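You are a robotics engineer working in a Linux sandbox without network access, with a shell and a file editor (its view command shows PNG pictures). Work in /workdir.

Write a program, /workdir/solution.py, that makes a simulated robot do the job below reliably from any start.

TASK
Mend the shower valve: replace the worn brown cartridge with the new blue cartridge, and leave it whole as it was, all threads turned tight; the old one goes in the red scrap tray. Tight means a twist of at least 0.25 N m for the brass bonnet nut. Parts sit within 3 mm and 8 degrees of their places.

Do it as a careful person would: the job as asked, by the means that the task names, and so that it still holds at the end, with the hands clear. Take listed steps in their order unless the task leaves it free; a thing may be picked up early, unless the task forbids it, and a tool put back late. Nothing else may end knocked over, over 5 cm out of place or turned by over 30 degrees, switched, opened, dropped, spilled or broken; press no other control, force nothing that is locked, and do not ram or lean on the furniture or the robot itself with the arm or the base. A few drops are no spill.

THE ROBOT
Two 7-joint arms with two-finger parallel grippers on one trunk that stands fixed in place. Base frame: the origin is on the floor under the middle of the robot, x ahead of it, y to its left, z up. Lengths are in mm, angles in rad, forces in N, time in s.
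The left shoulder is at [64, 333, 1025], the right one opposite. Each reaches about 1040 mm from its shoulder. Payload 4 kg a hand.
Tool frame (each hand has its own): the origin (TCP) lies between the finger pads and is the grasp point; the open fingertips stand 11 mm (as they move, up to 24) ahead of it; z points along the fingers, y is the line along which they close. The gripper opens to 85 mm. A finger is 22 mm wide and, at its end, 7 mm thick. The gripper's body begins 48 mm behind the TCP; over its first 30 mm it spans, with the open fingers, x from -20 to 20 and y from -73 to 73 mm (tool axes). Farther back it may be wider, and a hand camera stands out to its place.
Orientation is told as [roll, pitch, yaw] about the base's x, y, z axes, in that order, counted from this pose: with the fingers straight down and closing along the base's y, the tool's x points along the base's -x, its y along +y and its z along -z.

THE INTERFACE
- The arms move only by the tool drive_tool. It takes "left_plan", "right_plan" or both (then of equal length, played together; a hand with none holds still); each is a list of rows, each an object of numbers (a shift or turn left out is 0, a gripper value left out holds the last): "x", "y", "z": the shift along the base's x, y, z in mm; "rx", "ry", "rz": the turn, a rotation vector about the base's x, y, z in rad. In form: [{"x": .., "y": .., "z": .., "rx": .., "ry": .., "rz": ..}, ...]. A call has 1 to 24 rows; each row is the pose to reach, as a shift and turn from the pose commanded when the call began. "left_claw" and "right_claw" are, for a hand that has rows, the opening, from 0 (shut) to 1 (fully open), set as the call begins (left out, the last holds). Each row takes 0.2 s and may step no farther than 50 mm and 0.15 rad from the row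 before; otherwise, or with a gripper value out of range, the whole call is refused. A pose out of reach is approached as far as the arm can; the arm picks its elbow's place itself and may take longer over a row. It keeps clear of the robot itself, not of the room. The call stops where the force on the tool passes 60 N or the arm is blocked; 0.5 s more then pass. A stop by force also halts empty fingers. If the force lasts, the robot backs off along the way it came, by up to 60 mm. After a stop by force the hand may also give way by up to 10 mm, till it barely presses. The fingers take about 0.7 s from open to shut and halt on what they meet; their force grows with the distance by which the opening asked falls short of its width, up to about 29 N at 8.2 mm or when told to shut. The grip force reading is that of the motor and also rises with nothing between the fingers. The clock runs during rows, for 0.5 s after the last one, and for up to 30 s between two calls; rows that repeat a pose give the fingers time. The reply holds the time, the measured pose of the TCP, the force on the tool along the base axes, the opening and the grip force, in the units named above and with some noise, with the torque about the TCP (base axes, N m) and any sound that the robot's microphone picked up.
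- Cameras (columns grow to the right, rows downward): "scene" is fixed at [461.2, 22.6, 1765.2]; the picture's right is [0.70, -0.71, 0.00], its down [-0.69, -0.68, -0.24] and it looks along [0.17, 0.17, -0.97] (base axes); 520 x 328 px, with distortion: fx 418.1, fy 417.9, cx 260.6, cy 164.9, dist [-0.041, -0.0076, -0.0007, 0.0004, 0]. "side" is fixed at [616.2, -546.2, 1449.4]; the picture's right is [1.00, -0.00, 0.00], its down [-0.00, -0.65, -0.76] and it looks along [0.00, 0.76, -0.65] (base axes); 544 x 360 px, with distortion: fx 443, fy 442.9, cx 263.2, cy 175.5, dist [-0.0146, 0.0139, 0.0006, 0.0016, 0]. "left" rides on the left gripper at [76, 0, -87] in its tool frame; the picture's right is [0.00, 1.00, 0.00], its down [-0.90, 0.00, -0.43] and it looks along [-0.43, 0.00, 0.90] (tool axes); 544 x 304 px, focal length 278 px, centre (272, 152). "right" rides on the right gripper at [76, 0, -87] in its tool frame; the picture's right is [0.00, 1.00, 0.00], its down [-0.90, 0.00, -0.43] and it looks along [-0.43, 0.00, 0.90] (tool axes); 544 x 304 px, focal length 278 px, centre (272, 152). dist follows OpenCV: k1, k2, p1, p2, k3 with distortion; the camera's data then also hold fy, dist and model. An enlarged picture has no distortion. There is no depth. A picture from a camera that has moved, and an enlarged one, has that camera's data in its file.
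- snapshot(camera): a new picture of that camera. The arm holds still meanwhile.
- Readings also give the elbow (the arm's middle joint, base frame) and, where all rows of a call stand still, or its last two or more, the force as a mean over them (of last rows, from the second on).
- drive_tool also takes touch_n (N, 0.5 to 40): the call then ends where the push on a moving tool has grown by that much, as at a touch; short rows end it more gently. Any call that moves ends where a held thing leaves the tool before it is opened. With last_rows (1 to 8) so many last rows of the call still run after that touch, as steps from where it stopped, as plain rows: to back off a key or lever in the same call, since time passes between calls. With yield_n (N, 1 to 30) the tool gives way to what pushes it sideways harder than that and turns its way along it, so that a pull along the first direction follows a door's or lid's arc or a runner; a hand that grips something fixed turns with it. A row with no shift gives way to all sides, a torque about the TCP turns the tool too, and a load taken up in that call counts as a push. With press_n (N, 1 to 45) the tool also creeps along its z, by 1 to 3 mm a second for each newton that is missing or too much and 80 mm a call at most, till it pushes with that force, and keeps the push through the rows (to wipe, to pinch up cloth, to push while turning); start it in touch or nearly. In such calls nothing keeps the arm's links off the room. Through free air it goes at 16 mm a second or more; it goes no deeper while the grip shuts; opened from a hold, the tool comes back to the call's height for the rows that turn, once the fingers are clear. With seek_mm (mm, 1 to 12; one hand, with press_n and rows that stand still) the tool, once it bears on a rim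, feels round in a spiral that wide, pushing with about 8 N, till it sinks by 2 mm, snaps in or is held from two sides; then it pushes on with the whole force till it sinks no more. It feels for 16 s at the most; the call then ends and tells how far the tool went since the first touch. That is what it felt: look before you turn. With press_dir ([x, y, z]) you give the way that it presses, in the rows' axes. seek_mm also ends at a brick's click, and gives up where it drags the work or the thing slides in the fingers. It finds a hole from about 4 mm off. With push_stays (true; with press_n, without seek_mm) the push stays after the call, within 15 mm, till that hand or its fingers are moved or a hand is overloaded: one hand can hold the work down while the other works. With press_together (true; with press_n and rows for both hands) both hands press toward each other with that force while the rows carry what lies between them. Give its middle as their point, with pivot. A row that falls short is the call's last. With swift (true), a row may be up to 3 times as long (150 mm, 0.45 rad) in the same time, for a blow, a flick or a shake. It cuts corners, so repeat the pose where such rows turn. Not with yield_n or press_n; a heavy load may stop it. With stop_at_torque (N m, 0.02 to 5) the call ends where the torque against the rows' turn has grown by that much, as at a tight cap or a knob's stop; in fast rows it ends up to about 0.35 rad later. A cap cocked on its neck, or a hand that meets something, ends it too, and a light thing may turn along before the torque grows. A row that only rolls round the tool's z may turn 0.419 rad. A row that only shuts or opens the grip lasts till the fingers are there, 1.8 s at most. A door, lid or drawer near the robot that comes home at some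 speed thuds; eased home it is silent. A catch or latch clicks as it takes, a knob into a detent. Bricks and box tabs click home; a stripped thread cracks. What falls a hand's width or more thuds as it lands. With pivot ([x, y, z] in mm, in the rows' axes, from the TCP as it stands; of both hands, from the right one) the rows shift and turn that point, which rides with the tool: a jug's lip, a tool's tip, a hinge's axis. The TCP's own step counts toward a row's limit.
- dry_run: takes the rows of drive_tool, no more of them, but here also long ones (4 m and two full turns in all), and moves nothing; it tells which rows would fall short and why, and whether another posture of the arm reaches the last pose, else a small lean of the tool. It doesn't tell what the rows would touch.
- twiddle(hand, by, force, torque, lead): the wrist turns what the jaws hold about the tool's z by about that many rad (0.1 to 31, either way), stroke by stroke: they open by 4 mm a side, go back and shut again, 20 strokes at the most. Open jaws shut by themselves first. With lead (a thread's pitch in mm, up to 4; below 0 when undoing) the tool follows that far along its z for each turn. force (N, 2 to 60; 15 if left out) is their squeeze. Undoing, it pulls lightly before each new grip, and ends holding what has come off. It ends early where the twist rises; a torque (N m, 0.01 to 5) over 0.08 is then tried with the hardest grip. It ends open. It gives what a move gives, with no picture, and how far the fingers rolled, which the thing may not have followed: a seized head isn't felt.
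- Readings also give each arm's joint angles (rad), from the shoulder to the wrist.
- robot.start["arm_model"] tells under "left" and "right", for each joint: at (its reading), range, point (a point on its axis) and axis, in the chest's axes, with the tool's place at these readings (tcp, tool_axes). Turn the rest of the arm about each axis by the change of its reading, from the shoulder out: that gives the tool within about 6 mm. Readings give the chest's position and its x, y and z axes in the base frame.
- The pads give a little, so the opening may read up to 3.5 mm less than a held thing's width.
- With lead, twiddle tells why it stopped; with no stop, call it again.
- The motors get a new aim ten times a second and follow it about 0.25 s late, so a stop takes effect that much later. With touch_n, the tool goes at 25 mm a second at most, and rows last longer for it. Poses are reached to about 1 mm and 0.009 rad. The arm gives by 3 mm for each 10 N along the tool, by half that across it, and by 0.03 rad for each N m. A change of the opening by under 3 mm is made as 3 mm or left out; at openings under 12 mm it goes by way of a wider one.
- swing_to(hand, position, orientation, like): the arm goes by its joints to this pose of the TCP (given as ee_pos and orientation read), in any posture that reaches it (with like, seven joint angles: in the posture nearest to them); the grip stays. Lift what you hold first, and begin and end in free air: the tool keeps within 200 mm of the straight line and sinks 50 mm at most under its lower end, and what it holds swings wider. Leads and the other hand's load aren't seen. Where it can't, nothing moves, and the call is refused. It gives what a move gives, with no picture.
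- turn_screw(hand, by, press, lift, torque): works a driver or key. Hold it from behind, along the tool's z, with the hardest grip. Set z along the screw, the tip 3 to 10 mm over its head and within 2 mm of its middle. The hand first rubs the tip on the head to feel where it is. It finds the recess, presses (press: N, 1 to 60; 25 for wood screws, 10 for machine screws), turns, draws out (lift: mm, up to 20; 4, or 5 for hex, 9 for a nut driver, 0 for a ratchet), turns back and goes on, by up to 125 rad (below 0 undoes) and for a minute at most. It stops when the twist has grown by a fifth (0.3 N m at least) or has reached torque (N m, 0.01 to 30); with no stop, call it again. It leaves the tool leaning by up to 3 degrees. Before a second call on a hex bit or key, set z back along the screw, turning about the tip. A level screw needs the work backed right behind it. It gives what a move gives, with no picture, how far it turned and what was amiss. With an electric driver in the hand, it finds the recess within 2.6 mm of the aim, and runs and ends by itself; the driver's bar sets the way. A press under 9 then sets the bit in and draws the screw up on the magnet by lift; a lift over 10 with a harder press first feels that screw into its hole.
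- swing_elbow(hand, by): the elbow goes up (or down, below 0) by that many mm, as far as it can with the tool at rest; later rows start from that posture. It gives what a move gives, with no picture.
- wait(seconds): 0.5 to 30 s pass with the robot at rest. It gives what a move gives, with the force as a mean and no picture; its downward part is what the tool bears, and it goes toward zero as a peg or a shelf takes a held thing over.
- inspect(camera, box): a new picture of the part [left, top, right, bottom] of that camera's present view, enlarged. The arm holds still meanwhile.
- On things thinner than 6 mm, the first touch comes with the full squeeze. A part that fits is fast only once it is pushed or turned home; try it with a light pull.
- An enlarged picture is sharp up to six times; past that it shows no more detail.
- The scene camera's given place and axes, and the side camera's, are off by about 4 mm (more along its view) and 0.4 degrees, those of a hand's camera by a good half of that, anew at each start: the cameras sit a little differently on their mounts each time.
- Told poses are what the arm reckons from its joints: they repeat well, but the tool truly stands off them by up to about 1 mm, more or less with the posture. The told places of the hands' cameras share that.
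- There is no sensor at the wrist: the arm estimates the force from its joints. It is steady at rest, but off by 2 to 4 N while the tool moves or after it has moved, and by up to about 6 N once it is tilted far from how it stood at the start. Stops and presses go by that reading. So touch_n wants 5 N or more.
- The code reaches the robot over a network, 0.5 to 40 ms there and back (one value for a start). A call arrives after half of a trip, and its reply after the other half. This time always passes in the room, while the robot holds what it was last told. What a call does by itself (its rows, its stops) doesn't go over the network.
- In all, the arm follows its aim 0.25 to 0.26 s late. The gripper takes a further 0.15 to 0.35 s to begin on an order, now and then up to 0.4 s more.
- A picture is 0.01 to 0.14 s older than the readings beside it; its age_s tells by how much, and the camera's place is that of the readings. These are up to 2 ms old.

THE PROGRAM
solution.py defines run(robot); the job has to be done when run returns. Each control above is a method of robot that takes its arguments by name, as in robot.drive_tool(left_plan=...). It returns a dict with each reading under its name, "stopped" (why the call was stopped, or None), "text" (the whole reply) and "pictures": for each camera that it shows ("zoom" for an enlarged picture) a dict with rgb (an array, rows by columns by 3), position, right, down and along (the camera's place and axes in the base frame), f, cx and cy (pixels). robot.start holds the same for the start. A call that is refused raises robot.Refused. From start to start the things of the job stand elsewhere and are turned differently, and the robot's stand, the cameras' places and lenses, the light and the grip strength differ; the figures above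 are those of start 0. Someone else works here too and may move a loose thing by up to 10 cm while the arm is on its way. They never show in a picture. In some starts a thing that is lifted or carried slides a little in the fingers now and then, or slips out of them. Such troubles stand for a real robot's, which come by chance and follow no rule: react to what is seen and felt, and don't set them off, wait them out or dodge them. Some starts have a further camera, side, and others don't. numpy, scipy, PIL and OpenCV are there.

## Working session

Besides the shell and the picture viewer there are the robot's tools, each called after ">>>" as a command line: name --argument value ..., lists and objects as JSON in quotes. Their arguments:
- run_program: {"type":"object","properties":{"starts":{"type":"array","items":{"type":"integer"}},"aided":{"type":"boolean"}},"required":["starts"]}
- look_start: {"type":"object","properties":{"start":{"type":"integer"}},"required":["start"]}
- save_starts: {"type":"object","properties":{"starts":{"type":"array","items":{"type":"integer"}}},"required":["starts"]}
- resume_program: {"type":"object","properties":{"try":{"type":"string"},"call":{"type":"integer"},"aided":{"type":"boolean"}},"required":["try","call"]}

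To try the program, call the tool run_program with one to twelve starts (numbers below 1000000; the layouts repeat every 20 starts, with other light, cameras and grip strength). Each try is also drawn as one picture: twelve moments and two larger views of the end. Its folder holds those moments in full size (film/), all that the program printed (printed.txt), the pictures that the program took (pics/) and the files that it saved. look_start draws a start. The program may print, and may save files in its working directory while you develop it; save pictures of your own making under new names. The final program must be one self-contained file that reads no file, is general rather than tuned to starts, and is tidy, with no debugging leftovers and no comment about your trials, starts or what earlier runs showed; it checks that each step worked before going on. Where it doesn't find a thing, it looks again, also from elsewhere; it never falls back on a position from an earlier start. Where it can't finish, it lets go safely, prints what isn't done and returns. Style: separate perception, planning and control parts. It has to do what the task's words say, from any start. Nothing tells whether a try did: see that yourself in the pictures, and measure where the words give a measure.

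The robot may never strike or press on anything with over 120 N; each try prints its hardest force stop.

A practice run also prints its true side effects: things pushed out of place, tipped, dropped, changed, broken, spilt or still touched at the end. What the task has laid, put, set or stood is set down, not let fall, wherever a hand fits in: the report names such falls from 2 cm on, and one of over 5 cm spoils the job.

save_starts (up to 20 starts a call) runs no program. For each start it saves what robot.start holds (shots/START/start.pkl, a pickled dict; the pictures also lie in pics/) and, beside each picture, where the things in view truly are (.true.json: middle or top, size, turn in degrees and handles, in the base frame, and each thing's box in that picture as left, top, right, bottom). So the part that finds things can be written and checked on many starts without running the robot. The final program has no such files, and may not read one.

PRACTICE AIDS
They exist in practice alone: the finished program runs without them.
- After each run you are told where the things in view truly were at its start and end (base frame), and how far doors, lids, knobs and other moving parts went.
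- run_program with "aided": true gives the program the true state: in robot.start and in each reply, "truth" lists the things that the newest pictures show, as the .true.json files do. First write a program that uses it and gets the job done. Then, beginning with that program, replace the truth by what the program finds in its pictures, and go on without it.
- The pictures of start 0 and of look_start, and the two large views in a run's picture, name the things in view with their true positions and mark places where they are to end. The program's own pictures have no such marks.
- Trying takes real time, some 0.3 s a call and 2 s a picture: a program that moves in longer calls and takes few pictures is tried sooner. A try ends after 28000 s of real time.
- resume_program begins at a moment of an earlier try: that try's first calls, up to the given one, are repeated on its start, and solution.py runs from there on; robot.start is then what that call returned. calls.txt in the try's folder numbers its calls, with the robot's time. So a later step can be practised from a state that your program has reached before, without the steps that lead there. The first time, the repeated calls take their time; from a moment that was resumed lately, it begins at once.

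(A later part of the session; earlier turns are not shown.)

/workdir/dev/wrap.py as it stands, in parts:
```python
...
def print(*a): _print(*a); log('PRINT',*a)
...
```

```bash
cd /workdir && cat src/d_bench.py
```

```text
from c_perception import *  # dev
# ======================================================================================
# Perception: the valve, the table, and where the parts are
# ======================================================================================


def locate_valve(views, guess):
    """The score and the place of the valve's flange, found by the trim plate's rims."""
    poses = [upright(guess + Z * height) for height in steps(150, 12)]
    found = search(views, PLATE_SHAPE, poses, grid(steps(280, 3), steps(380, 3), [0]), blur=3, keep=4)
    score, plate = best_fit(views, PLATE_SHAPE, found, freedom_along(np.eye(4), (4, 4, 10, 0, 0, 0)), reach=5)
    return score, plate[:3, 3] - 4 * Z


def lever_yaw(view, foot):
    poses = [upright(foot, yaw) for yaw in round_about(72)]
    return yaw_of(search([view], HANDLE_SHAPE, poses, grid(steps(12, 1), steps(12, 1), [0]), blur=1.5, keep=1)[0])


def turned_to_key(views, part, pose):
    """The pose, turned by the quarter turns that put the key where the pictures show it."""
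    def evidence(option):
        total = 0
        for view in views:
            screens, view.screens = view.screens, view.screens + [(part.shape, option)]
            total += (view.agreement(KEY_SHAPE, option, 0.35) - 0.15).sum()
            view.screens = screens
        return total
    return max((pose @ turn(Z * angle) for angle in round_about(4)), key=evidence)


def fit_freely(views, part, poses, reach):
    score, pose = best_fit(views, part.shape, poses, freedom_along(np.eye(4), (4, 4, 4, 0.1, 0.1, 0.1)), reach)
    if part.is_keyed:
        pose = turned_to_key(views, part, pose)
    return best_fit(views, part.shape, [pose], freedom_along(np.eye(4), (2, 2, 2, 0.03, 0.03, 0.05)), 1.5)


def fit_near(views, part, guess):
    """The score and the pose of a part that lies about as guessed."""
    middle = apply(guess, part.shape.middle)
    poses = [turn(Z * yaw, middle) @ guess for yaw in ([0] if part.is_round else steps(0.3, 0.1))]
    shifts = grid(steps(12, 1), steps(12, 1), np.arange(-6, 30, 1.5))
    return fit_freely(views, part, [guess] + search(views, part.shape, poses, shifts, 1.2, 2, screened=True), 2.5)


def fit_slid(view, part):
    """The score and the pose of a part that may have been slid a little since it was last seen."""
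    poses = [turn(Z * yaw, part.middle) @ part.pose for yaw in ([0] if part.is_round else steps(0.3, 0.1))]
    found = search([view], part.shape, poses, grid(steps(20, 1), steps(20, 1), [0]), 1.2, 2, screened=True)
    return best_fit([view], part.shape, [part.pose] + found, freedom_along(np.eye(4), (3, 3, 0, 0, 0, 0.05)))


def fit_held(view, part, tool, held, reach):
    """The score and the pose in the tool frame of a part between the pads, whose middle lies so far
    ahead of the TCP. One picture hardly tells its distance, so it is first taken to have slid only
    down, or less likely up, and to have swung about the pads."""
    pose, pad, closing = tool @ held, apply(tool, reach * Z), tool[:3, 1]
    down, lever = unit(closing[2] * closing - Z), apply(pose, part.shape.middle) - pad
    poses = [turn(closing * swing, pad) @ shift(down * slide) @ pose
             for slide in range(-7, 22, 7) for swing in steps(0.4, 0.08)]
    found = search([view], part.shape, poses, steps(4, 0.5)[:, None] * down, 1.0, 3, screened=True)
    turns = tool[:3, :3].T * np.array([[0.01], [0.04], [0.02]])
    freedom = np.block([[np.array([4 * down, 0.4 * closing]), np.zeros((2, 3))], [np.cross(turns, lever), turns]])
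    fits = [best_fit([view], part.shape, [start], freedom) for start in [pose] + found]
    score, pose = max(fits, key=lambda fit: fit[0] - 0.007 * max((fit[1] - pose)[2, 3], 0))
    found = search([view], part.shape, poses, grid(steps(8, 1), [0], steps(4, 1)) @ tool[:3, :3].T, 1.0, 3, True)
    free_score, free_pose = best_fit([view], part.shape, found, freedom_along(tool, (3, 1, 4, 0.05, 0.1, 0.05)))
    if free_score > score + 0.15:
        score, pose = free_score, free_pose
    return score, inverse(tool) @ pose


def fit_lying(views, part, place):
    """The score and the pose of a part that lies on the table near this place."""
    poses = [part.laid(turn(Z * yaw) @ attitude, place) for attitude in part.attitudes
             for yaw in round_about(1 if part.is_round and abs(attitude[2, 2]) > 0.9 else 36)]
    return fit_freely(views, part, search(views, part.shape, poses, grid(steps(60, 2), steps(60, 2), [0, 4]), 2, 8), 4)


def fit_tumbled(views, part, place):
    """The score and the pose of a part that leans in any way near this place."""
    spins = round_about(1 if part.is_round or part.is_keyed else 18)
    attitudes = [turn(Z * yaw) @ turn(Y * tilt) @ turn(Z * spin) for tilt in np.linspace(0, np.pi, 11)
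                 for yaw in round_about(1 + int(19 * np.sin(tilt))) for spin in spins]
    poses = [shift(place - apply(attitude, part.shape.middle)) @ attitude for attitude in attitudes]
    shifts = grid(steps(45, 3), steps(45, 3), steps(40, 4))
    return fit_freely(views, part, search(views, part.shape, poses, shifts, 3, 16), 6)


def disc(radius):
    return cv2.getStructuringElement(cv2.MORPH_ELLIPSE, (2 * round(radius) + 1,) * 2)


class Bench:
    """What is known of the table and the things on it, as poses and as maps with x along the rows."""

    CELL = 3.0
    WALL = 700

    def __init__(self, valve, parts):
        self.valve, self.parts, self.tray = valve, parts, None
        xs, ys = valve[0, 3] + steps(360, self.CELL), valve[1, 3] + steps(510, self.CELL)
        self.places = grid(xs, ys).reshape(len(xs), len(ys), 2)
        self.wood = self.table = self.ground = self.front = self.wall = None

    @property
    def level(self):
        return self.valve[2, 3] - VALVE_HEIGHT

    def seat_of(self, part):
        return self.valve @ shift(Z * part.seat)

    def is_on_axis(self, pose):
        return np.hypot(*(pose - self.valve)[:2, 3]) < 6 and tilt_of(pose) < 0.25

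    def things(self, without=None):
        loose = [(part.shape, part.pose) for part in self.parts if part is not without and part.pose is not None]
        tray = [] if self.tray is None else [(TRAY_SHAPE, self.tray)]
        return [(STAND_SHAPE, self.valve), (BODY_SHAPE, self.valve)] + tray + loose

    def points(self, heights):
        return np.dstack([self.places, np.broadcast_to(heights, self.places.shape[:2])])

    def cells(self, points):
        cells = ((points[..., :2] - self.places[0, 0]) / self.CELL + 0.5).astype(int)
        return tuple(np.clip(cells[..., axis], 0, self.places.shape[axis] - 1) for axis in (0, 1))

    def colours(self, view, screened=True):
        """Masks of the picture by colour, told from that of the wood round the valve."""
        tone = np.log(cv2.GaussianBlur(view.rgb, (0, 0), 1.0) + 2)
        hues = [tone[..., 0] - tone[..., 1], tone[..., 1] - tone[..., 2]]
        if self.wood is None:
            ring = circle(np.r_[self.valve[:2, 3], self.level], 140, 4)[0]
            self.wood = [np.median(view.read(hue, ring[view.holds(view.project(ring))])) for hue in hues]
        red, yellow = (hue - wood for hue, wood in zip(hues, self.wood))
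        masks = dict(pale=red + yellow < -0.27, blue=red + yellow < -1.2, red=(red > 0.45) & (red - yellow > 0.6),
                     brass=(yellow > 0.25) & (yellow - red > 0.33))
        not_near_blue = cv2.dilate(masks["blue"].astype(np.uint8), disc(6)) == 0
        masks["wood"] = ~np.any(list(masks.values()), 0) & not_near_blue
        masks["pale"] &= not_near_blue
        masks["any"] = ~view.silhouette(view.screens if screened else [], 2)
        return {name: mask & masks["any"] for name, mask in masks.items()}

    def blueness(self, views, shape, pose):
        """The share of a shape's visible surface that looks blue."""
        points, blue = apply(pose, shape.cloud[::7]), []
        for view in views:
            seen = ~view.hidden(points, [(shape, pose)] + view.screens)
            blue += list(view.read(self.colours(view, screened=False)["blue"], points[seen]))
        return sum(blue) / max(len(blue), 1)

    def find_tray(self, views):
        """Matches the tray's outline to what is red. Gives whether it was found."""
        points, redness = self.points(self.level + 18), 0
        for view in views:
            colours = self.colours(view)
            redness += view.read(2.0 * colours["red"] - colours["any"], points) / len(views)
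        offsets, found = grid(steps(96, self.CELL), steps(96, self.CELL), [0]), []
        for yaw in round_about(48)[:24]:
            outside = (np.abs(apply(turn(-Z * yaw), offsets))[:, :2] - (62, 52)).max(1).reshape(65, 65)
            stamp = (outside < 0) - 0.5 * ((outside > 0) & (outside < 15))
            scores = cv2.filter2D(redness, -1, stamp / (outside < 0).sum())
            best = np.unravel_index(scores.argmax(), scores.shape)
            found.append((scores[best], upright(np.r_[self.places[best], self.level], yaw)))
        score, tray = max(found, key=lambda entry: entry[0])
        if score > 0.4:
            self.tray = tray
        return score > 0.4

    def map_table(self, views):
        """Finds the table's top, and gives a cautious height to all that is not known: to strange
        things on it, to what may rise behind it and to walls beside it."""
        points, clear = self.points(self.level), False
        for view in views:
            colours = self.colours(view)
            clear |= view.read(colours["wood"] | (view.silhouette(self.things(), 5) & colours["any"]), points)
        labels, _ = ndimage.label(cv2.morphologyEx(clear.astype(np.uint8), cv2.MORPH_CLOSE, disc(2)))
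        top = labels == labels[self.cells(self.valve[:3, 3])]
        self.table = ndimage.binary_fill_holes(top)
        beyond = ndimage.distance_transform_edt(~self.table) * self.CELL
        heights = np.where(top, 0, np.where(self.table, 90, np.minimum(30 + 1.2 * beyond, 240)))
        front = np.argmax(self.table.mean(1) > 0.2)
        sides = np.flatnonzero(self.table.mean(0) > 0.1)[[0, -1]]
        heights[:front + 8][~self.table[:front + 8]] = 0
        heights[:, :max(sides[0] - 4, 0)] = heights[:, sides[1] + 5:] = self.WALL
        self.ground, (self.front, self.wall) = self.level + heights, self.places[front, sides[1]]

    def heights(self, without=None, widen=3):
        """The map of heights, with each thing wider by so much."""
        heights = self.ground.astype(np.float32)
        for shape, pose in self.things(without):
            points = apply(pose, shape.cloud)
            np.maximum.at(heights, self.cells(points), points[:, 2])
        return cv2.dilate(heights, disc(widen / self.CELL))

    def clearance(self, heights, cloud, poses):
        """For each pose, how far a cloud of points so posed stays above a map of heights."""
        gaps = []
        for batch in np.array_split(np.asarray(poses, np.float32), 1 + len(poses) // 100):
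            points = cloud.astype(np.float32) @ batch[:, :3, :3].transpose(0, 2, 1) + batch[:, None, :3, 3]
            gaps.append((points[..., 2] - heights[self.cells(points)]).min(1))
        return np.concatenate(gaps)

    def leads(self, part, views, earlier_views, count=4):
        """Places where a part may lie: where its colour shows and no known thing explains it, and
        where the table looks other than it did."""
        surface = self.heights(part)
        points = self.points(np.where(self.ground > self.level, self.level, surface) + 15)
        alike = [(other.shape, other.pose) for other in self.parts
                 if other is not part and other.pose is not None and other.colour == part.colour]
        alike += [(BODY_SHAPE, self.valve)] if part.colour == "brass" else []
        inland = cv2.erode(self.table.astype(np.uint8), disc(2))
        interest = np.zeros(inland.shape)
        for view, earlier in zip(views, earlier_views):
            colours = self.colours(view)
            interest += view.read(colours[part.colour] & ~view.silhouette(alike, 3), points) * inland
            now, before = (np.dstack([one.read(cv2.GaussianBlur(one.tone[..., channel], (0, 0), 1.5), points)
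                                      for channel in range(3)]) for one in (view, earlier))
            seen = view.read(colours["any"], points) & earlier.read(self.colours(earlier)["any"], points)
            interest += np.clip(5 * np.abs(now - before).max(2) - 0.4, 0, 0.6) * seen
        interest = cv2.GaussianBlur(interest * cv2.dilate(inland, disc(15)), (0, 0), 10 / self.CELL)
        leads = []
        while len(leads) < count and interest.max() > 0.1:
            leads.append(points[np.unravel_index(interest.argmax(), interest.shape)])
            interest[np.linalg.norm(self.places - leads[-1][:2], axis=2) < 45] = 0
        return leads
```

>>> run_program --starts '[52,53,54,55,56,57,58,59,60,61,62,63]'

```text
start 52: the program ran to its end; ended at 780 s after 371 calls; force stops 0; side effects: none; picture: runs/032_start52/film.png
truly, at the start (base frame, mm): new blue cartridge middle [624.0, 112.0, 783.0], turned -154.0 degrees; chrome sleeve middle [495.0, 110.0, 833.0], turned -90.0 degrees; round trim plate middle [495.0, 110.0, 824.0], turned -90.0 degrees; lever handle middle [465.0, 110.0, 872.0], turned -90.0 degrees; shower scrap top [517.0, -134.0, 744.0], turned -53.0 degrees; red scrap tray middle [517.0, -134.0, 754.0], turned -53.0 degrees
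truly, at the end (base frame, mm): new blue cartridge middle [494.0, 110.0, 837.0], turned -90.0 degrees; chrome sleeve middle [495.0, 110.0, 833.0], turned -90.0 degrees; round trim plate middle [496.0, 111.0, 824.0], turned -90.0 degrees; lever handle middle [466.0, 110.0, 872.0], turned -90.0 degrees; worn brown cartridge middle [520.0, -137.0, 787.0], turned -119.0 degrees; shower scrap top [517.0, -134.0, 744.0], turned -53.0 degrees; red scrap tray middle [517.0, -134.0, 754.0], turned -53.0 degrees; valve leaflet middle [794.0, 141.0, 873.0], turned -97.0 degrees; yellow plug middle [361.0, -483.0, 746.0], turned -180.0 degrees; yellow patch cord middle [385.0, -361.0, 743.0]; yellow plug middle [409.0, -483.0, 746.0], turned 180.0 degrees; red plug middle [456.0, -483.0, 746.0], turned -180.0 degrees; red patch cord middle [480.0, -361.0, 743.0]
The valve is mended.

start 53: the program ran to its end; ended at 777 s after 364 calls; force stops 0; side effects: none; picture: runs/032_start53/film.png
truly, at the start (base frame, mm): new blue cartridge middle [591.0, 295.0, 783.0], turned -83.0 degrees; chrome sleeve middle [545.0, 110.0, 833.0], turned -90.0 degrees; round trim plate middle [545.0, 110.0, 824.0], turned -90.0 degrees; lever handle middle [515.0, 110.0, 872.0], turned -90.0 degrees; shower scrap top [632.0, -112.0, 744.0], turned -106.0 degrees; red scrap tray middle [632.0, -112.0, 754.0], turned -106.0 degrees
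truly, at the end (base frame, mm): new blue cartridge middle [544.0, 110.0, 837.0], turned -91.0 degrees; chrome sleeve middle [546.0, 110.0, 833.0], turned -90.0 degrees; round trim plate middle [546.0, 109.0, 824.0], turned -90.0 degrees; lever handle middle [516.0, 110.0, 872.0], turned -91.0 degrees; worn brown cartridge middle [636.0, -111.0, 787.0], turned -121.0 degrees; shower scrap top [632.0, -112.0, 744.0], turned -106.0 degrees; red scrap tray middle [632.0, -112.0, 754.0], turned -106.0 degrees; valve leaflet middle [839.0, 133.0, 873.0], turned -83.0 degrees; yellow plug middle [411.0, -483.0, 746.0], turned -180.0 degrees; yellow patch cord middle [435.0, -361.0, 743.0]; yellow plug middle [459.0, -483.0, 746.0], turned 180.0 degrees
The valve is mended.

start 54: the program ran to its end; ended at 797 s after 375 calls; force stops 0; side effects: none; picture: runs/032_start54/film.png
truly, at the start (base frame, mm): new blue cartridge middle [729.0, 409.0, 783.0], turned 10.0 degrees; chrome sleeve middle [645.0, 160.0, 833.0], turned -90.0 degrees; round trim plate middle [645.0, 160.0, 824.0], turned -90.0 degrees; lever handle middle [615.0, 160.0, 872.0], turned -90.0 degrees; shower scrap top [636.0, -30.0, 744.0], turned -108.0 degrees
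truly, at the end (base frame, mm): new blue cartridge middle [644.0, 160.0, 837.0], turned -90.0 degrees; chrome sleeve middle [646.0, 160.0, 833.0], turned -91.0 degrees; round trim plate middle [645.0, 160.0, 824.0], turned -90.0 degrees; lever handle middle [616.0, 160.0, 872.0], turned -90.0 degrees; worn brown cartridge middle [638.0, -32.0, 787.0], turned -89.0 degrees; shower scrap top [636.0, -30.0, 744.0], turned -108.0 degrees; red scrap tray middle [636.0, -30.0, 754.0], turned -108.0 degrees; valve leaflet middle [889.0, 92.0, 873.0], turned -94.0 degrees
The valve is mended.

start 55: the program ran to its end; ended at 799 s after 378 calls; force stops 0; side effects: none; picture: runs/032_start55/film.png
truly, at the start (base frame, mm): new blue cartridge middle [754.0, 286.0, 783.0], turned 67.0 degrees; chrome sleeve middle [645.0, 110.0, 833.0], turned -90.0 degrees; round trim plate middle [645.0, 110.0, 824.0], turned -90.0 degrees; lever handle middle [615.0, 110.0, 872.0], turned -90.0 degrees; shower scrap top [730.0, -72.0, 744.0], turned -116.0 degrees; yellow patch cord middle [535.0, -361.0, 743.0]
truly, at the end (base frame, mm): new blue cartridge middle [644.0, 110.0, 837.0], turned -89.0 degrees; chrome sleeve middle [645.0, 110.0, 833.0], turned -90.0 degrees; round trim plate middle [645.0, 109.0, 824.0], turned 123.0 degrees; lever handle middle [616.0, 110.0, 872.0], turned -90.0 degrees; worn brown cartridge middle [720.0, -66.0, 787.0], turned -120.0 degrees; shower scrap top [730.0, -72.0, 744.0], turned -116.0 degrees; red scrap tray middle [730.0, -72.0, 754.0], turned -116.0 degrees; valve leaflet middle [925.0, 137.0, 873.0], turned -87.0 degrees
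With the trim plate: it is no longer where it was.
The valve is mended.

start 56: the program ran to its end; ended at 832 s after 386 calls; force stops 0; side effects: none; picture: runs/032_start56/film.png
truly, at the start (base frame, mm): new blue cartridge middle [698.0, 121.0, 783.0], turned -101.0 degrees; chrome sleeve middle [595.0, 110.0, 833.0], turned -90.0 degrees; round trim plate middle [595.0, 110.0, 824.0], turned -90.0 degrees; lever handle middle [565.0, 110.0, 872.0], turned -90.0 degrees; shower scrap top [588.0, -132.0, 744.0], turned -122.0 degrees
truly, at the end (base frame, mm): new blue cartridge middle [593.0, 110.0, 837.0], turned -91.0 degrees; chrome sleeve middle [595.0, 110.0, 833.0], turned 90.0 degrees; round trim plate middle [595.0, 110.0, 824.0], turned -90.0 degrees; lever handle middle [566.0, 111.0, 872.0], turned -91.0 degrees; worn brown cartridge middle [589.0, -133.0, 787.0], turned -121.0 degrees; shower scrap top [588.0, -132.0, 744.0], turned -122.0 degrees; valve leaflet middle [850.0, 146.0, 873.0], turned -83.0 degrees; red scrap tray middle [588.0, -132.0, 754.0], turned -122.0 degrees; yellow plug middle [461.0, -483.0, 746.0], turned -180.0 degrees; yellow patch cord middle [485.0, -361.0, 743.0]
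With the sleeve: it is no longer where it was.
The valve is mended.

start 57: the program ran to its end; ended at 867 s after 380 calls; force stops 0; side effects: none; picture: runs/032_start57/film.png
truly, at the start (base frame, mm): new blue cartridge middle [647.0, 251.0, 783.0], turned -44.0 degrees; chrome sleeve middle [595.0, 110.0, 833.0], turned -90.0 degrees; round trim plate middle [595.0, 110.0, 824.0], turned -90.0 degrees; lever handle middle [565.0, 110.0, 872.0], turned -90.0 degrees; shower scrap top [530.0, -97.0, 744.0], turned -74.0 degrees; red scrap tray middle [530.0, -97.0, 754.0], turned -74.0 degrees; yellow patch cord middle [485.0, -361.0, 743.0]
truly, at the end (base frame, mm): new blue cartridge middle [593.0, 110.0, 837.0], turned -90.0 degrees; chrome sleeve middle [595.0, 110.0, 833.0], turned 91.0 degrees; round trim plate middle [595.0, 110.0, 824.0], turned -90.0 degrees; lever handle middle [566.0, 110.0, 872.0], turned -90.0 degrees; worn brown cartridge middle [531.0, -98.0, 787.0], turned -119.0 degrees; shower scrap top [530.0, -97.0, 744.0], turned -74.0 degrees; red scrap tray middle [530.0, -97.0, 754.0], turned -74.0 degrees; valve leaflet middle [873.0, 143.0, 873.0], turned -103.0 degrees; yellow plug middle [461.0, -483.0, 746.0], turned -180.0 degrees
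With the sleeve: it is no longer where it was.
The valve is mended.

start 58: the program ran to its end; ended at 882 s after 388 calls; force stops 0; side effects: none; picture: runs/032_start58/film.png
truly, at the start (base frame, mm): new blue cartridge middle [689.0, 298.0, 783.0], turned 37.0 degrees; chrome sleeve middle [645.0, 110.0, 833.0], turned -90.0 degrees; round trim plate middle [645.0, 110.0, 824.0], turned -90.0 degrees; lever handle middle [615.0, 110.0, 872.0], turned -90.0 degrees; shower scrap top [668.0, -122.0, 744.0], turned -61.0 degrees; red scrap tray middle [668.0, -122.0, 754.0], turned -61.0 degrees; yellow patch cord middle [535.0, -361.0, 743.0]
truly, at the end (base frame, mm): new blue cartridge middle [644.0, 110.0, 837.0], turned -90.0 degrees; chrome sleeve middle [646.0, 110.0, 833.0], turned -91.0 degrees; round trim plate middle [646.0, 109.0, 824.0], turned -90.0 degrees; lever handle middle [616.0, 110.0, 872.0], turned -90.0 degrees; worn brown cartridge middle [673.0, -124.0, 787.0], turned -120.0 degrees; shower scrap top [668.0, -122.0, 744.0], turned -61.0 degrees; red scrap tray middle [668.0, -122.0, 754.0], turned -61.0 degrees; valve leaflet middle [912.0, -27.0, 873.0], turned -94.0 degrees
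With the handle: it is no longer where it was.
The valve is mended.

start 59: the program ran to its end; ended at 821 s after 386 calls; force stops 0; side effects: none; picture: runs/032_start59/film.png
truly, at the start (base frame, mm): new blue cartridge middle [531.0, 357.0, 783.0], turned -124.0 degrees; chrome sleeve middle [545.0, 110.0, 833.0], turned -90.0 degrees; round trim plate middle [545.0, 110.0, 824.0], turned -90.0 degrees; lever handle middle [515.0, 110.0, 872.0], turned -90.0 degrees; shower scrap top [525.0, -94.0, 744.0], turned -106.0 degrees; red scrap tray middle [525.0, -94.0, 754.0], turned -106.0 degrees
truly, at the end (base frame, mm): new blue cartridge middle [544.0, 110.0, 837.0], turned -89.0 degrees; chrome sleeve middle [546.0, 110.0, 833.0], turned 61.0 degrees; round trim plate middle [545.0, 109.0, 824.0], turned -90.0 degrees; lever handle middle [516.0, 110.0, 872.0], turned -90.0 degrees; worn brown cartridge middle [528.0, -95.0, 787.0], turned -119.0 degrees; shower scrap top [525.0, -94.0, 744.0], turned -106.0 degrees; red scrap tray middle [525.0, -94.0, 754.0], turned -106.0 degrees; valve leaflet middle [862.0, 34.0, 873.0], turned -84.0 degrees; yellow plug middle [411.0, -483.0, 746.0], turned -180.0 degrees; yellow patch cord middle [435.0, -361.0, 743.0]; yellow plug middle [459.0, -483.0, 746.0], turned 180.0 degrees
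With the sleeve: it is no longer where it was.
The valve is mended.

start 60: the program ran to its end; ended at 1144 s after 461 calls; force stops 0; side effects: none; picture: runs/032_start60/film.png
truly, at the start (base frame, mm): new blue cartridge middle [757.0, 282.0, 783.0], turned -133.0 degrees; chrome sleeve middle [645.0, 160.0, 833.0], turned -90.0 degrees; round trim plate middle [645.0, 160.0, 824.0], turned -90.0 degrees; lever handle middle [615.0, 160.0, 872.0], turned -90.0 degrees; shower scrap top [584.0, -41.0, 744.0], turned -97.0 degrees
truly, at the end (base frame, mm): new blue cartridge middle [643.0, 160.0, 837.0], turned -90.0 degrees; chrome sleeve middle [645.0, 161.0, 833.0], turned -90.0 degrees; round trim plate middle [645.0, 161.0, 824.0], turned -89.0 degrees; lever handle middle [615.0, 160.0, 872.0], turned -90.0 degrees; worn brown cartridge middle [584.0, -42.0, 787.0], turned -120.0 degrees; shower scrap top [584.0, -41.0, 744.0], turned -97.0 degrees; red scrap tray middle [584.0, -41.0, 754.0], turned -97.0 degrees; valve leaflet middle [973.0, 99.0, 873.0], turned -75.0 degrees
The valve is mended.

start 61: the program ran to its end; ended at 819 s after 383 calls; force stops 0; side effects: none; picture: runs/032_start61/film.png
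truly, at the start (base frame, mm): new blue cartridge middle [658.0, 234.0, 783.0], turned 172.0 degrees; chrome sleeve middle [545.0, 110.0, 833.0], turned -90.0 degrees; round trim plate middle [545.0, 110.0, 824.0], turned -90.0 degrees; lever handle middle [515.0, 110.0, 872.0], turned -90.0 degrees; shower scrap top [488.0, -77.0, 744.0], turned -110.0 degrees; red scrap tray middle [488.0, -77.0, 754.0], turned -110.0 degrees
truly, at the end (base frame, mm): new blue cartridge middle [544.0, 110.0, 837.0], turned -91.0 degrees; chrome sleeve middle [544.0, 110.0, 833.0], turned -90.0 degrees; round trim plate middle [545.0, 110.0, 824.0], turned -90.0 degrees; lever handle middle [516.0, 110.0, 872.0], turned -91.0 degrees; worn brown cartridge middle [488.0, -77.0, 787.0], turned -120.0 degrees; shower scrap top [488.0, -77.0, 744.0], turned -110.0 degrees; red scrap tray middle [488.0, -77.0, 754.0], turned -110.0 degrees; valve leaflet middle [808.0, 118.0, 873.0], turned -86.0 degrees; yellow plug middle [411.0, -483.0, 746.0], turned -180.0 degrees; yellow patch cord middle [435.0, -361.0, 743.0]; yellow plug middle [459.0, -483.0, 746.0], turned 180.0 degrees
With the bonnet nut: it is no longer where it was.
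The valve is mended.

start 62: the program ran to its end; ended at 807 s after 359 calls; force stops 0; side effects: none; picture: runs/032_start62/film.png
truly, at the start (base frame, mm): new blue cartridge middle [770.0, 185.0, 783.0], turned -131.0 degrees; chrome sleeve middle [645.0, 160.0, 833.0], turned -90.0 degrees; round trim plate middle [645.0, 160.0, 824.0], turned -90.0 degrees; lever handle middle [615.0, 160.0, 872.0], turned -90.0 degrees; shower scrap top [620.0, -45.0, 744.0], turned -84.0 degrees; red scrap tray middle [620.0, -45.0, 754.0], turned -84.0 degrees; yellow patch cord middle [535.0, -311.0, 743.0]
truly, at the end (base frame, mm): new blue cartridge middle [643.0, 160.0, 837.0], turned -90.0 degrees; chrome sleeve middle [645.0, 160.0, 833.0], turned -91.0 degrees; round trim plate middle [645.0, 159.0, 824.0], turned -90.0 degrees; lever handle middle [615.0, 160.0, 872.0], turned -90.0 degrees; worn brown cartridge middle [622.0, -43.0, 787.0], turned -121.0 degrees; shower scrap top [620.0, -45.0, 744.0], turned -84.0 degrees; red scrap tray middle [620.0, -45.0, 754.0], turned -84.0 degrees; valve leaflet middle [921.0, 165.0, 873.0], turned -95.0 degrees
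The valve is mended.

start 63: the program ran to its end; ended at 764 s after 361 calls; force stops 0; side effects: none; picture: runs/032_start63/film.png
truly, at the start (base frame, mm): new blue cartridge middle [640.0, 257.0, 783.0], turned 35.0 degrees; chrome sleeve middle [545.0, 110.0, 833.0], turned -90.0 degrees; round trim plate middle [545.0, 110.0, 824.0], turned -90.0 degrees; lever handle middle [515.0, 110.0, 872.0], turned -90.0 degrees; shower scrap top [586.0, -139.0, 744.0], turned -100.0 degrees; red scrap tray middle [586.0, -139.0, 754.0], turned -100.0 degrees; yellow patch cord middle [435.0, -361.0, 743.0]; red patch cord middle [530.0, -361.0, 743.0]
truly, at the end (base frame, mm): new blue cartridge middle [543.0, 110.0, 837.0], turned -90.0 degrees; chrome sleeve middle [545.0, 110.0, 833.0], turned -90.0 degrees; round trim plate middle [545.0, 110.0, 824.0], turned -90.0 degrees; lever handle middle [516.0, 110.0, 872.0], turned -90.0 degrees; worn brown cartridge middle [590.0, -137.0, 787.0], turned -121.0 degrees; shower scrap top [586.0, -139.0, 744.0], turned -100.0 degrees; valve leaflet middle [812.0, 97.0, 873.0], turned -83.0 degrees; red scrap tray middle [586.0, -139.0, 754.0], turned -100.0 degrees; yellow plug middle [411.0, -483.0, 746.0], turned -180.0 degrees; yellow patch cord middle [435.0, -361.0, 743.0]; yellow plug middle [459.0, -483.0, 746.0], turned 180.0 degrees
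The valve is mended.
```

```bash
cd /workdir && cp solution.py good_032.py && cp -r src tmp/src_032 && ls runs/032_start60 && cat runs/032_start60/printed.txt && head -5 runs/032_start60/calls.txt && awk '{print $0}' runs/032_start60/calls.txt | cut -c1-110 | awk 'NR>1' | python3 -c "
import sys,re
L=[l.rstrip() for l in sys.stdin]
for l in L[95:300]: print(l)
" | head -220
```

```text
calls.txt
film
film.png
pics
printed.txt
solution.py
The valve is mended.
1 2.8 s drive_tool
2 4.0 s drive_tool
3 8.6 s drive_tool
4 9.7 s drive_tool
5 13.9 s swing_to
97 184.4 s drive_tool
98 185.7 s drive_tool
99 187.0 s drive_tool
100 188.1 s drive_tool
101 189.8 s drive_tool
102 192.1 s drive_tool
103 192.1 s inspect
104 196.2 s drive_tool
105 196.2 s inspect
106 200.3 s drive_tool
107 200.3 s snapshot
108 202.4 s drive_tool
109 202.4 s snapshot
110 205.9 s drive_tool
111 205.9 s inspect
112 207.1 s drive_tool
113 209.2 s drive_tool
114 212.7 s drive_tool
115 213.8 s drive_tool
116 217.2 s drive_tool
117 218.3 s drive_tool
118 219.4 s drive_tool
119 220.5 s drive_tool
120 225.0 s drive_tool
121 226.9 s drive_tool
122 228.7 s drive_tool
123 232.2 s drive_tool
124 233.3 s drive_tool
125 234.4 s drive_tool
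126 235.7 s drive_tool
127 240.2 s drive_tool
128 242.2 s drive_tool
129 243.4 s drive_tool
130 246.9 s drive_tool
131 248.1 s drive_tool
132 249.2 s drive_tool
133 250.2 s drive_tool
134 254.8 s drive_tool
135 256.7 s drive_tool
136 258.3 s drive_tool
137 261.9 s drive_tool
138 263.0 s drive_tool
139 264.1 s drive_tool
140 265.6 s drive_tool
141 270.1 s drive_tool
142 272.0 s drive_tool
143 273.8 s drive_tool
144 277.4 s drive_tool
145 278.4 s drive_tool
146 279.6 s drive_tool
147 280.7 s drive_tool
148 285.2 s drive_tool
149 287.1 s drive_tool
150 288.9 s drive_tool
151 292.4 s drive_tool
152 293.5 s drive_tool
153 294.6 s drive_tool
154 295.7 s drive_tool
155 300.2 s drive_tool
156 302.1 s drive_tool
157 303.9 s drive_tool
158 307.4 s drive_tool
159 308.6 s drive_tool
160 309.7 s drive_tool
161 311.0 s drive_tool
162 315.5 s drive_tool
163 317.4 s drive_tool
164 318.7 s drive_tool
165 322.2 s drive_tool
166 323.3 s drive_tool
167 324.4 s drive_tool
168 325.7 s drive_tool
169 330.2 s drive_tool
170 332.1 s drive_tool
171 333.9 s drive_tool
172 337.5 s drive_tool
173 338.6 s drive_tool
174 341.9 s drive_tool
175 341.9 s inspect
176 347.9 s drive_tool
177 350.4 s drive_tool
178 350.4 s inspect
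179 352.8 s drive_tool
180 354.2 s drive_tool
181 355.5 s drive_tool
182 357.0 s drive_tool
183 358.1 s drive_tool
184 358.1 s inspect
185 361.4 s drive_tool
186 361.4 s inspect
187 363.6 s swing_to
188 367.2 s drive_tool
189 367.2 s snapshot
190 368.7 s swing_to
191 370.8 s drive_tool
192 370.8 s snapshot
193 377.0 s drive_tool
194 377.0 s inspect
195 379.8 s drive_tool
196 381.1 s drive_tool
197 383.8 s drive_tool
198 383.8 s inspect
199 389.6 s drive_tool
200 389.6 s inspect
201 391.6 s snapshot
202 392.6 s drive_tool
203 393.9 s drive_tool
204 395.1 s drive_tool
205 396.6 s drive_tool
206 398.1 s drive_tool
207 399.6 s drive_tool
208 399.6 s inspect
209 402.9 s drive_tool
210 402.9 s inspect
211 407.3 s drive_tool
212 407.3 s snapshot
213 409.6 s drive_tool
214 409.6 s snapshot
215 415.3 s drive_tool
216 415.3 s inspect
217 418.2 s drive_tool
218 419.5 s drive_tool
219 421.1 s drive_tool
220 421.1 s inspect
221 427.1 s drive_tool
222 427.1 s inspect
223 430.4 s drive_tool
224 431.3 s drive_tool
225 432.2 s drive_tool
226 433.1 s drive_tool
227 434.0 s drive_tool
228 434.9 s drive_tool
229 435.8 s drive_tool
230 436.9 s drive_tool
231 441.4 s drive_tool
232 443.3 s drive_tool
233 444.8 s drive_tool
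234 446.4 s drive_tool
235 446.4 s inspect
236 449.7 s drive_tool
237 449.7 s inspect
238 454.5 s drive_tool
239 454.5 s snapshot
240 456.6 s drive_tool
241 456.6 s snapshot
242 459.8 s drive_tool
243 459.8 s inspect
244 462.3 s drive_tool
245 464.1 s drive_tool
246 465.4 s drive_tool
247 465.4 s inspect
248 470.6 s drive_tool
249 470.6 s inspect
250 472.6 s drive_tool
251 475.7 s drive_tool
252 476.6 s drive_tool
253 477.5 s drive_tool
254 478.4 s drive_tool
255 479.3 s drive_tool
256 480.2 s drive_tool
257 481.9 s drive_tool
258 483.1 s drive_tool
259 484.6 s drive_tool
260 485.3 s drive_tool
261 487.3 s drive_tool
262 523.3 s twiddle
263 526.8 s drive_tool
264 563.4 s twiddle
265 566.9 s drive_tool
266 603.2 s twiddle
267 606.7 s drive_tool
268 623.2 s twiddle
269 624.4 s drive_tool
270 625.9 s drive_tool
271 627.3 s drive_tool
272 627.3 s inspect
273 630.9 s swing_to
274 634.2 s drive_tool
275 634.2 s inspect
276 636.9 s drive_tool
277 636.9 s snapshot
278 639.0 s drive_tool
279 639.0 s snapshot
280 641.8 s drive_tool
281 641.8 s inspect
282 642.9 s drive_tool
283 645.0 s drive_tool
284 648.3 s drive_tool
285 650.1 s drive_tool
286 653.7 s drive_tool
287 654.8 s drive_tool
288 655.9 s drive_tool
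289 657.0 s drive_tool
290 661.5 s drive_tool
291 663.4 s drive_tool
292 665.2 s drive_tool
293 668.7 s drive_tool
294 669.8 s drive_tool
295 670.9 s drive_tool
296 672.4 s drive_tool
297 676.9 s drive_tool
298 678.8 s drive_tool
299 680.6 s drive_tool
300 684.1 s drive_tool
301 685.2 s drive_tool
```

View /workdir/runs/032_start55/film.png

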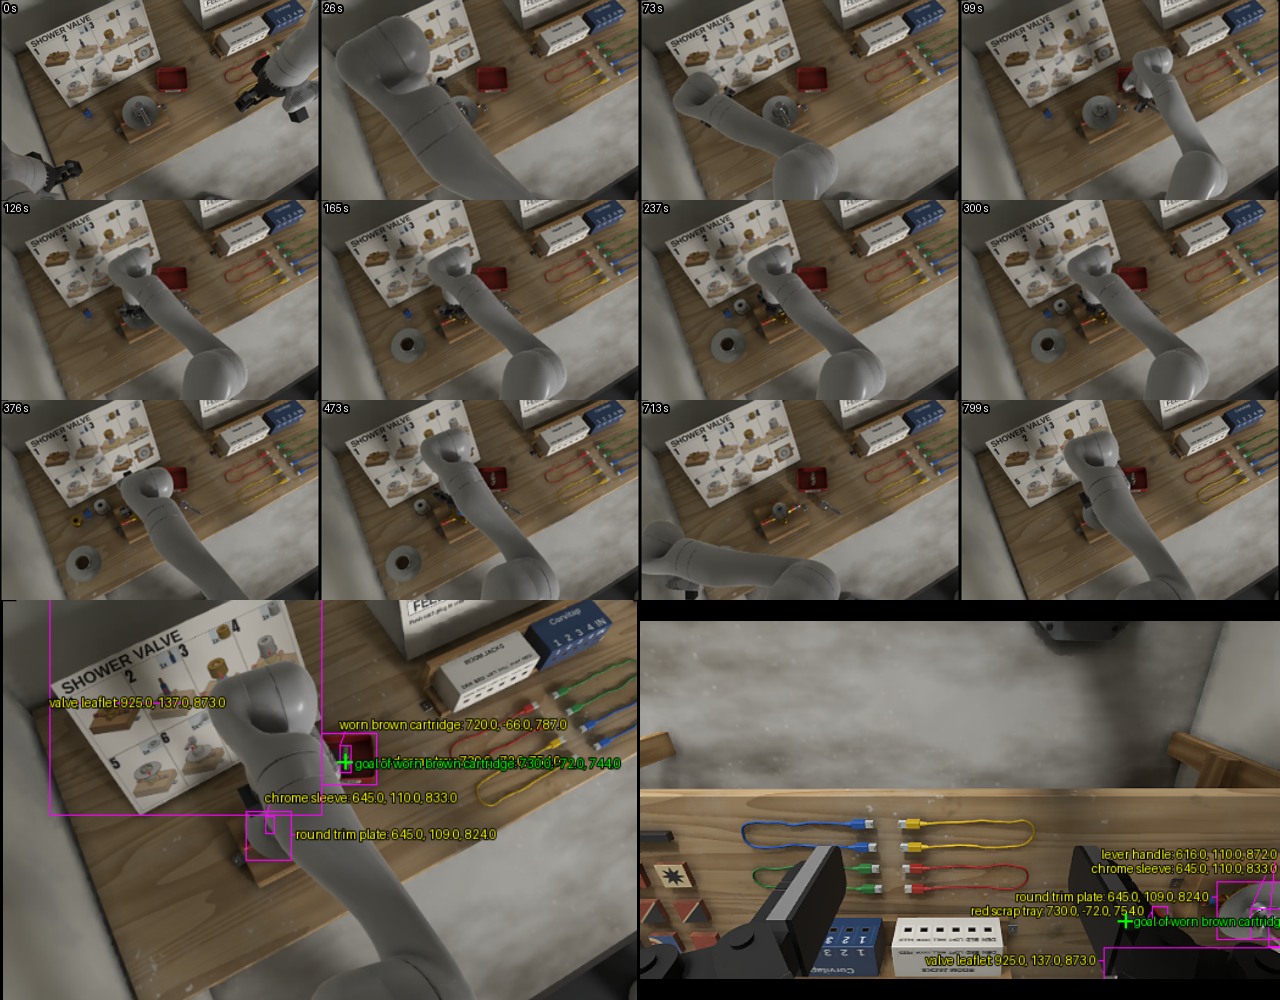

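```bash
cd /workdir && ls runs/032_start60/pics | awk '{printf "%s ", $0}' | sed 's/[0-9]*_[a-z]*.json //g' | fold -w 200; echo; sed -n 300,461p runs/032_start60/calls.txt | grep -v drive_tool | tr '\n' ';'; echo; cat dev/rb.py dev/base.py
```

```text
000_left.png 000_right.png 000_scene.png 000_side.png 009_left.png 012_left.png 013_zoom.png 015_left.png 018_left.png 020_zoom.png 023_zoom.png 027_zoom.png 031_zoom.png 034_zoom.png 040_left.png 042
_left.png 045_zoom.png 047_zoom.png 052_zoom.png 055_zoom.png 058_left.png 060_left.png 063_zoom.png 068_zoom.png 071_zoom.png 078_zoom.png 080_zoom.png 083_left.png 085_left.png 087_zoom.png 092_zoom
.png 096_zoom.png 103_zoom.png 105_zoom.png 108_left.png 110_left.png 112_zoom.png 117_zoom.png 120_zoom.png 128_zoom.png 130_zoom.png 132_left.png 135_left.png 137_zoom.png 210_zoom.png 213_zoom.png 
220_zoom.png 222_zoom.png 225_left.png 228_left.png 231_zoom.png 235_zoom.png 237_zoom.png 238_left.png 246_zoom.png 248_zoom.png 250_left.png 252_left.png 254_zoom.png 259_zoom.png 261_zoom.png 275_z
oom.png 277_zoom.png 279_left.png 281_left.png 283_zoom.png 287_zoom.png 290_zoom.png 316_zoom.png 319_zoom.png 322_left.png 324_left.png 326_zoom.png 393_zoom.png 396_zoom.png 424_zoom.png 427_zoom.p
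ng 429_left.png 431_left.png 433_zoom.png 437_zoom.png 439_zoom.png 452_zoom.png 454_zoom.png 458_left.png 461_left.png 463_zoom.png 467_zoom.png 470_zoom.png 483_zoom.png 485_zoom.png 487_left.png 48
9_left.png 492_zoom.png 496_zoom.png 498_zoom.png 513_zoom.png 515_zoom.png 
345 779.6 s inspect;347 784.3 s inspect;360 838.3 s twiddle;362 877.8 s twiddle;364 918.0 s twiddle;366 957.9 s twiddle;368 994.0 s twiddle;372 997.7 s inspect;373 1000.7 s swing_to;375 1004.0 s inspect;377 1006.7 s snapshot;379 1008.8 s snapshot;381 1012.4 s inspect;385 1018.5 s inspect;387 1024.3 s inspect;400 1042.0 s inspect;402 1045.3 s inspect;403 1047.2 s swing_to;405 1051.6 s snapshot;406 1053.6 s swing_to;408 1055.7 s snapshot;410 1059.2 s inspect;414 1064.1 s inspect;417 1072.1 s inspect;430 1089.7 s inspect;432 1093.0 s inspect;434 1097.5 s snapshot;436 1099.7 s snapshot;438 1102.6 s inspect;442 1108.5 s inspect;444 1114.6 s inspect;459 1141.0 s inspect;461 1144.4 s inspect;
from base import *
import g_job as G
from g_job import *
def vw(run,n):
    d=pickle.load(open(f'/workdir/runs/{run}/v{n:03d}.pkl','rb')); d['rgb']=cv2.imdecode(d['jpg'],1)[:,:,::-1]
    v=View(d,d['error'],[(getattr(G,a),p) for a,p in d['screens']]+[(finger_shape(round(d['opening'])+1),d['tool'])]); v.d=d; return v
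def fit(run,n):
    return pickle.load(open(glob.glob(f'/workdir/runs/{run}/f{n:03d}_*.pkl')[-1],'rb'))
def kin(run):
    st=pickle.load(open(f"/workdir/shots/{int(run.split('start')[1])%20}/start.pkl",'rb')); return Kinematics(st['arm_model']['left'],np.array(st['chest position']))
def bench_at(run,near,survey,mapit=True):
    """state as at a fit_near whose last view is near"""
    v=vw(run,near); sc=v.screens[:-1]; parts=make_parts(); b=Bench(sc[0][1],parts)
    for sh,p in sc:
        if sh is TRAY_SHAPE: b.tray=p
        for q in parts:
            if q.shape is sh: q.pose=p
    f=fit(run,near); part=[q for q in parts if q.name==f[2]][0]; part.pose=f[5]
    vs=[vw(run,n) for n in survey]
    if mapit: b.map_table(vs)
    return b,part,Planner(kin(run),b,inverse(v.d['tool'])@v.told),vs
def hmap(b,h=None,marks=()):
    h=b.heights() if h is None else h
    im=cv2.applyColorMap(np.clip((h-b.level)*1.6,0,255).astype(np.uint8),cv2.COLORMAP_VIRIDIS)
    for m in marks: c=b.cells(np.asarray(m)); cv2.circle(im,(int(c[1]),int(c[0])),2,(0,0,255),-1)
    return cv2.resize(im[::-1,::-1],None,fx=1.6,fy=1.6,interpolation=cv2.INTER_NEAREST)
import sys,time; sys.path.insert(0,'/workdir/src')
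from data import *
from c_perception import *
np.set_printoptions(precision=2,suppress=True,linewidth=160)
cal=pickle.load(open('/workdir/dev/cal0.pkl','rb'))
S6=(0,4,7,15,17,18)
def tool(p):
    r=p['reading']; return pose_of(Rot.from_euler('xyz',r['left_orientation']).as_matrix()@R0,r['left_ee_pos'])
def view(s,n,screens=(),c=True):
    p=load(s,n); return View(p,motion(cal[s]) if c else np.eye(4),[(finger_shape(round(p['reading']['left_grip_width'])+1),tool(p))]+list(screens))
NAME=dict(handle='lever',plate='round',sleeve='chrome',nut='brass',new='new blue',old='worn')
def true_pose(p,k):
    t=tr(p,NAME[k]); a=np.radians(t['yaw']-90); off=dict(handle=29.5,new=1.7,old=1.7).get(k,0)
    return upright([t['centre'][0]-off*np.cos(a),t['centre'][1]-off*np.sin(a),t['foot_top_z'][0]],a)
def draw(v,items,sc=1.5,gam=.7,crop=None):
    im=cv2.resize(((v.rgb[:,:,::-1]/255.)**gam*255).astype(np.uint8),None,fx=sc,fy=sc,interpolation=cv2.INTER_CUBIC)
    for sh,T in items:
        for u in (v.project(apply(T,v.outline(sh,T)[0]))+.5)*sc-.5: cv2.circle(im,tuple(np.round(u*8).astype(int)),8,(0,255,0),-1,cv2.LINE_AA,3)
    if crop: w=im.shape[1]; im=im[:,int(w*(.5-crop/2)):int(w*(.5+crop/2))]
    return im
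def tile(ims,cols,out='/workdir/tmp/s.jpg'):
    ims=[i if i.ndim==3 else np.dstack([i]*3) for i in ims]
    H=max(i.shape[0] for i in ims);W=max(i.shape[1] for i in ims); S=np.zeros((-(-len(ims)//cols)*H,cols*W,3),np.uint8)
    for k,i in enumerate(ims): S[k//cols*H:k//cols*H+i.shape[0],k%cols*W:k%cols*W+i.shape[1]]=i
    cv2.imwrite(out,S,[1,90])
```

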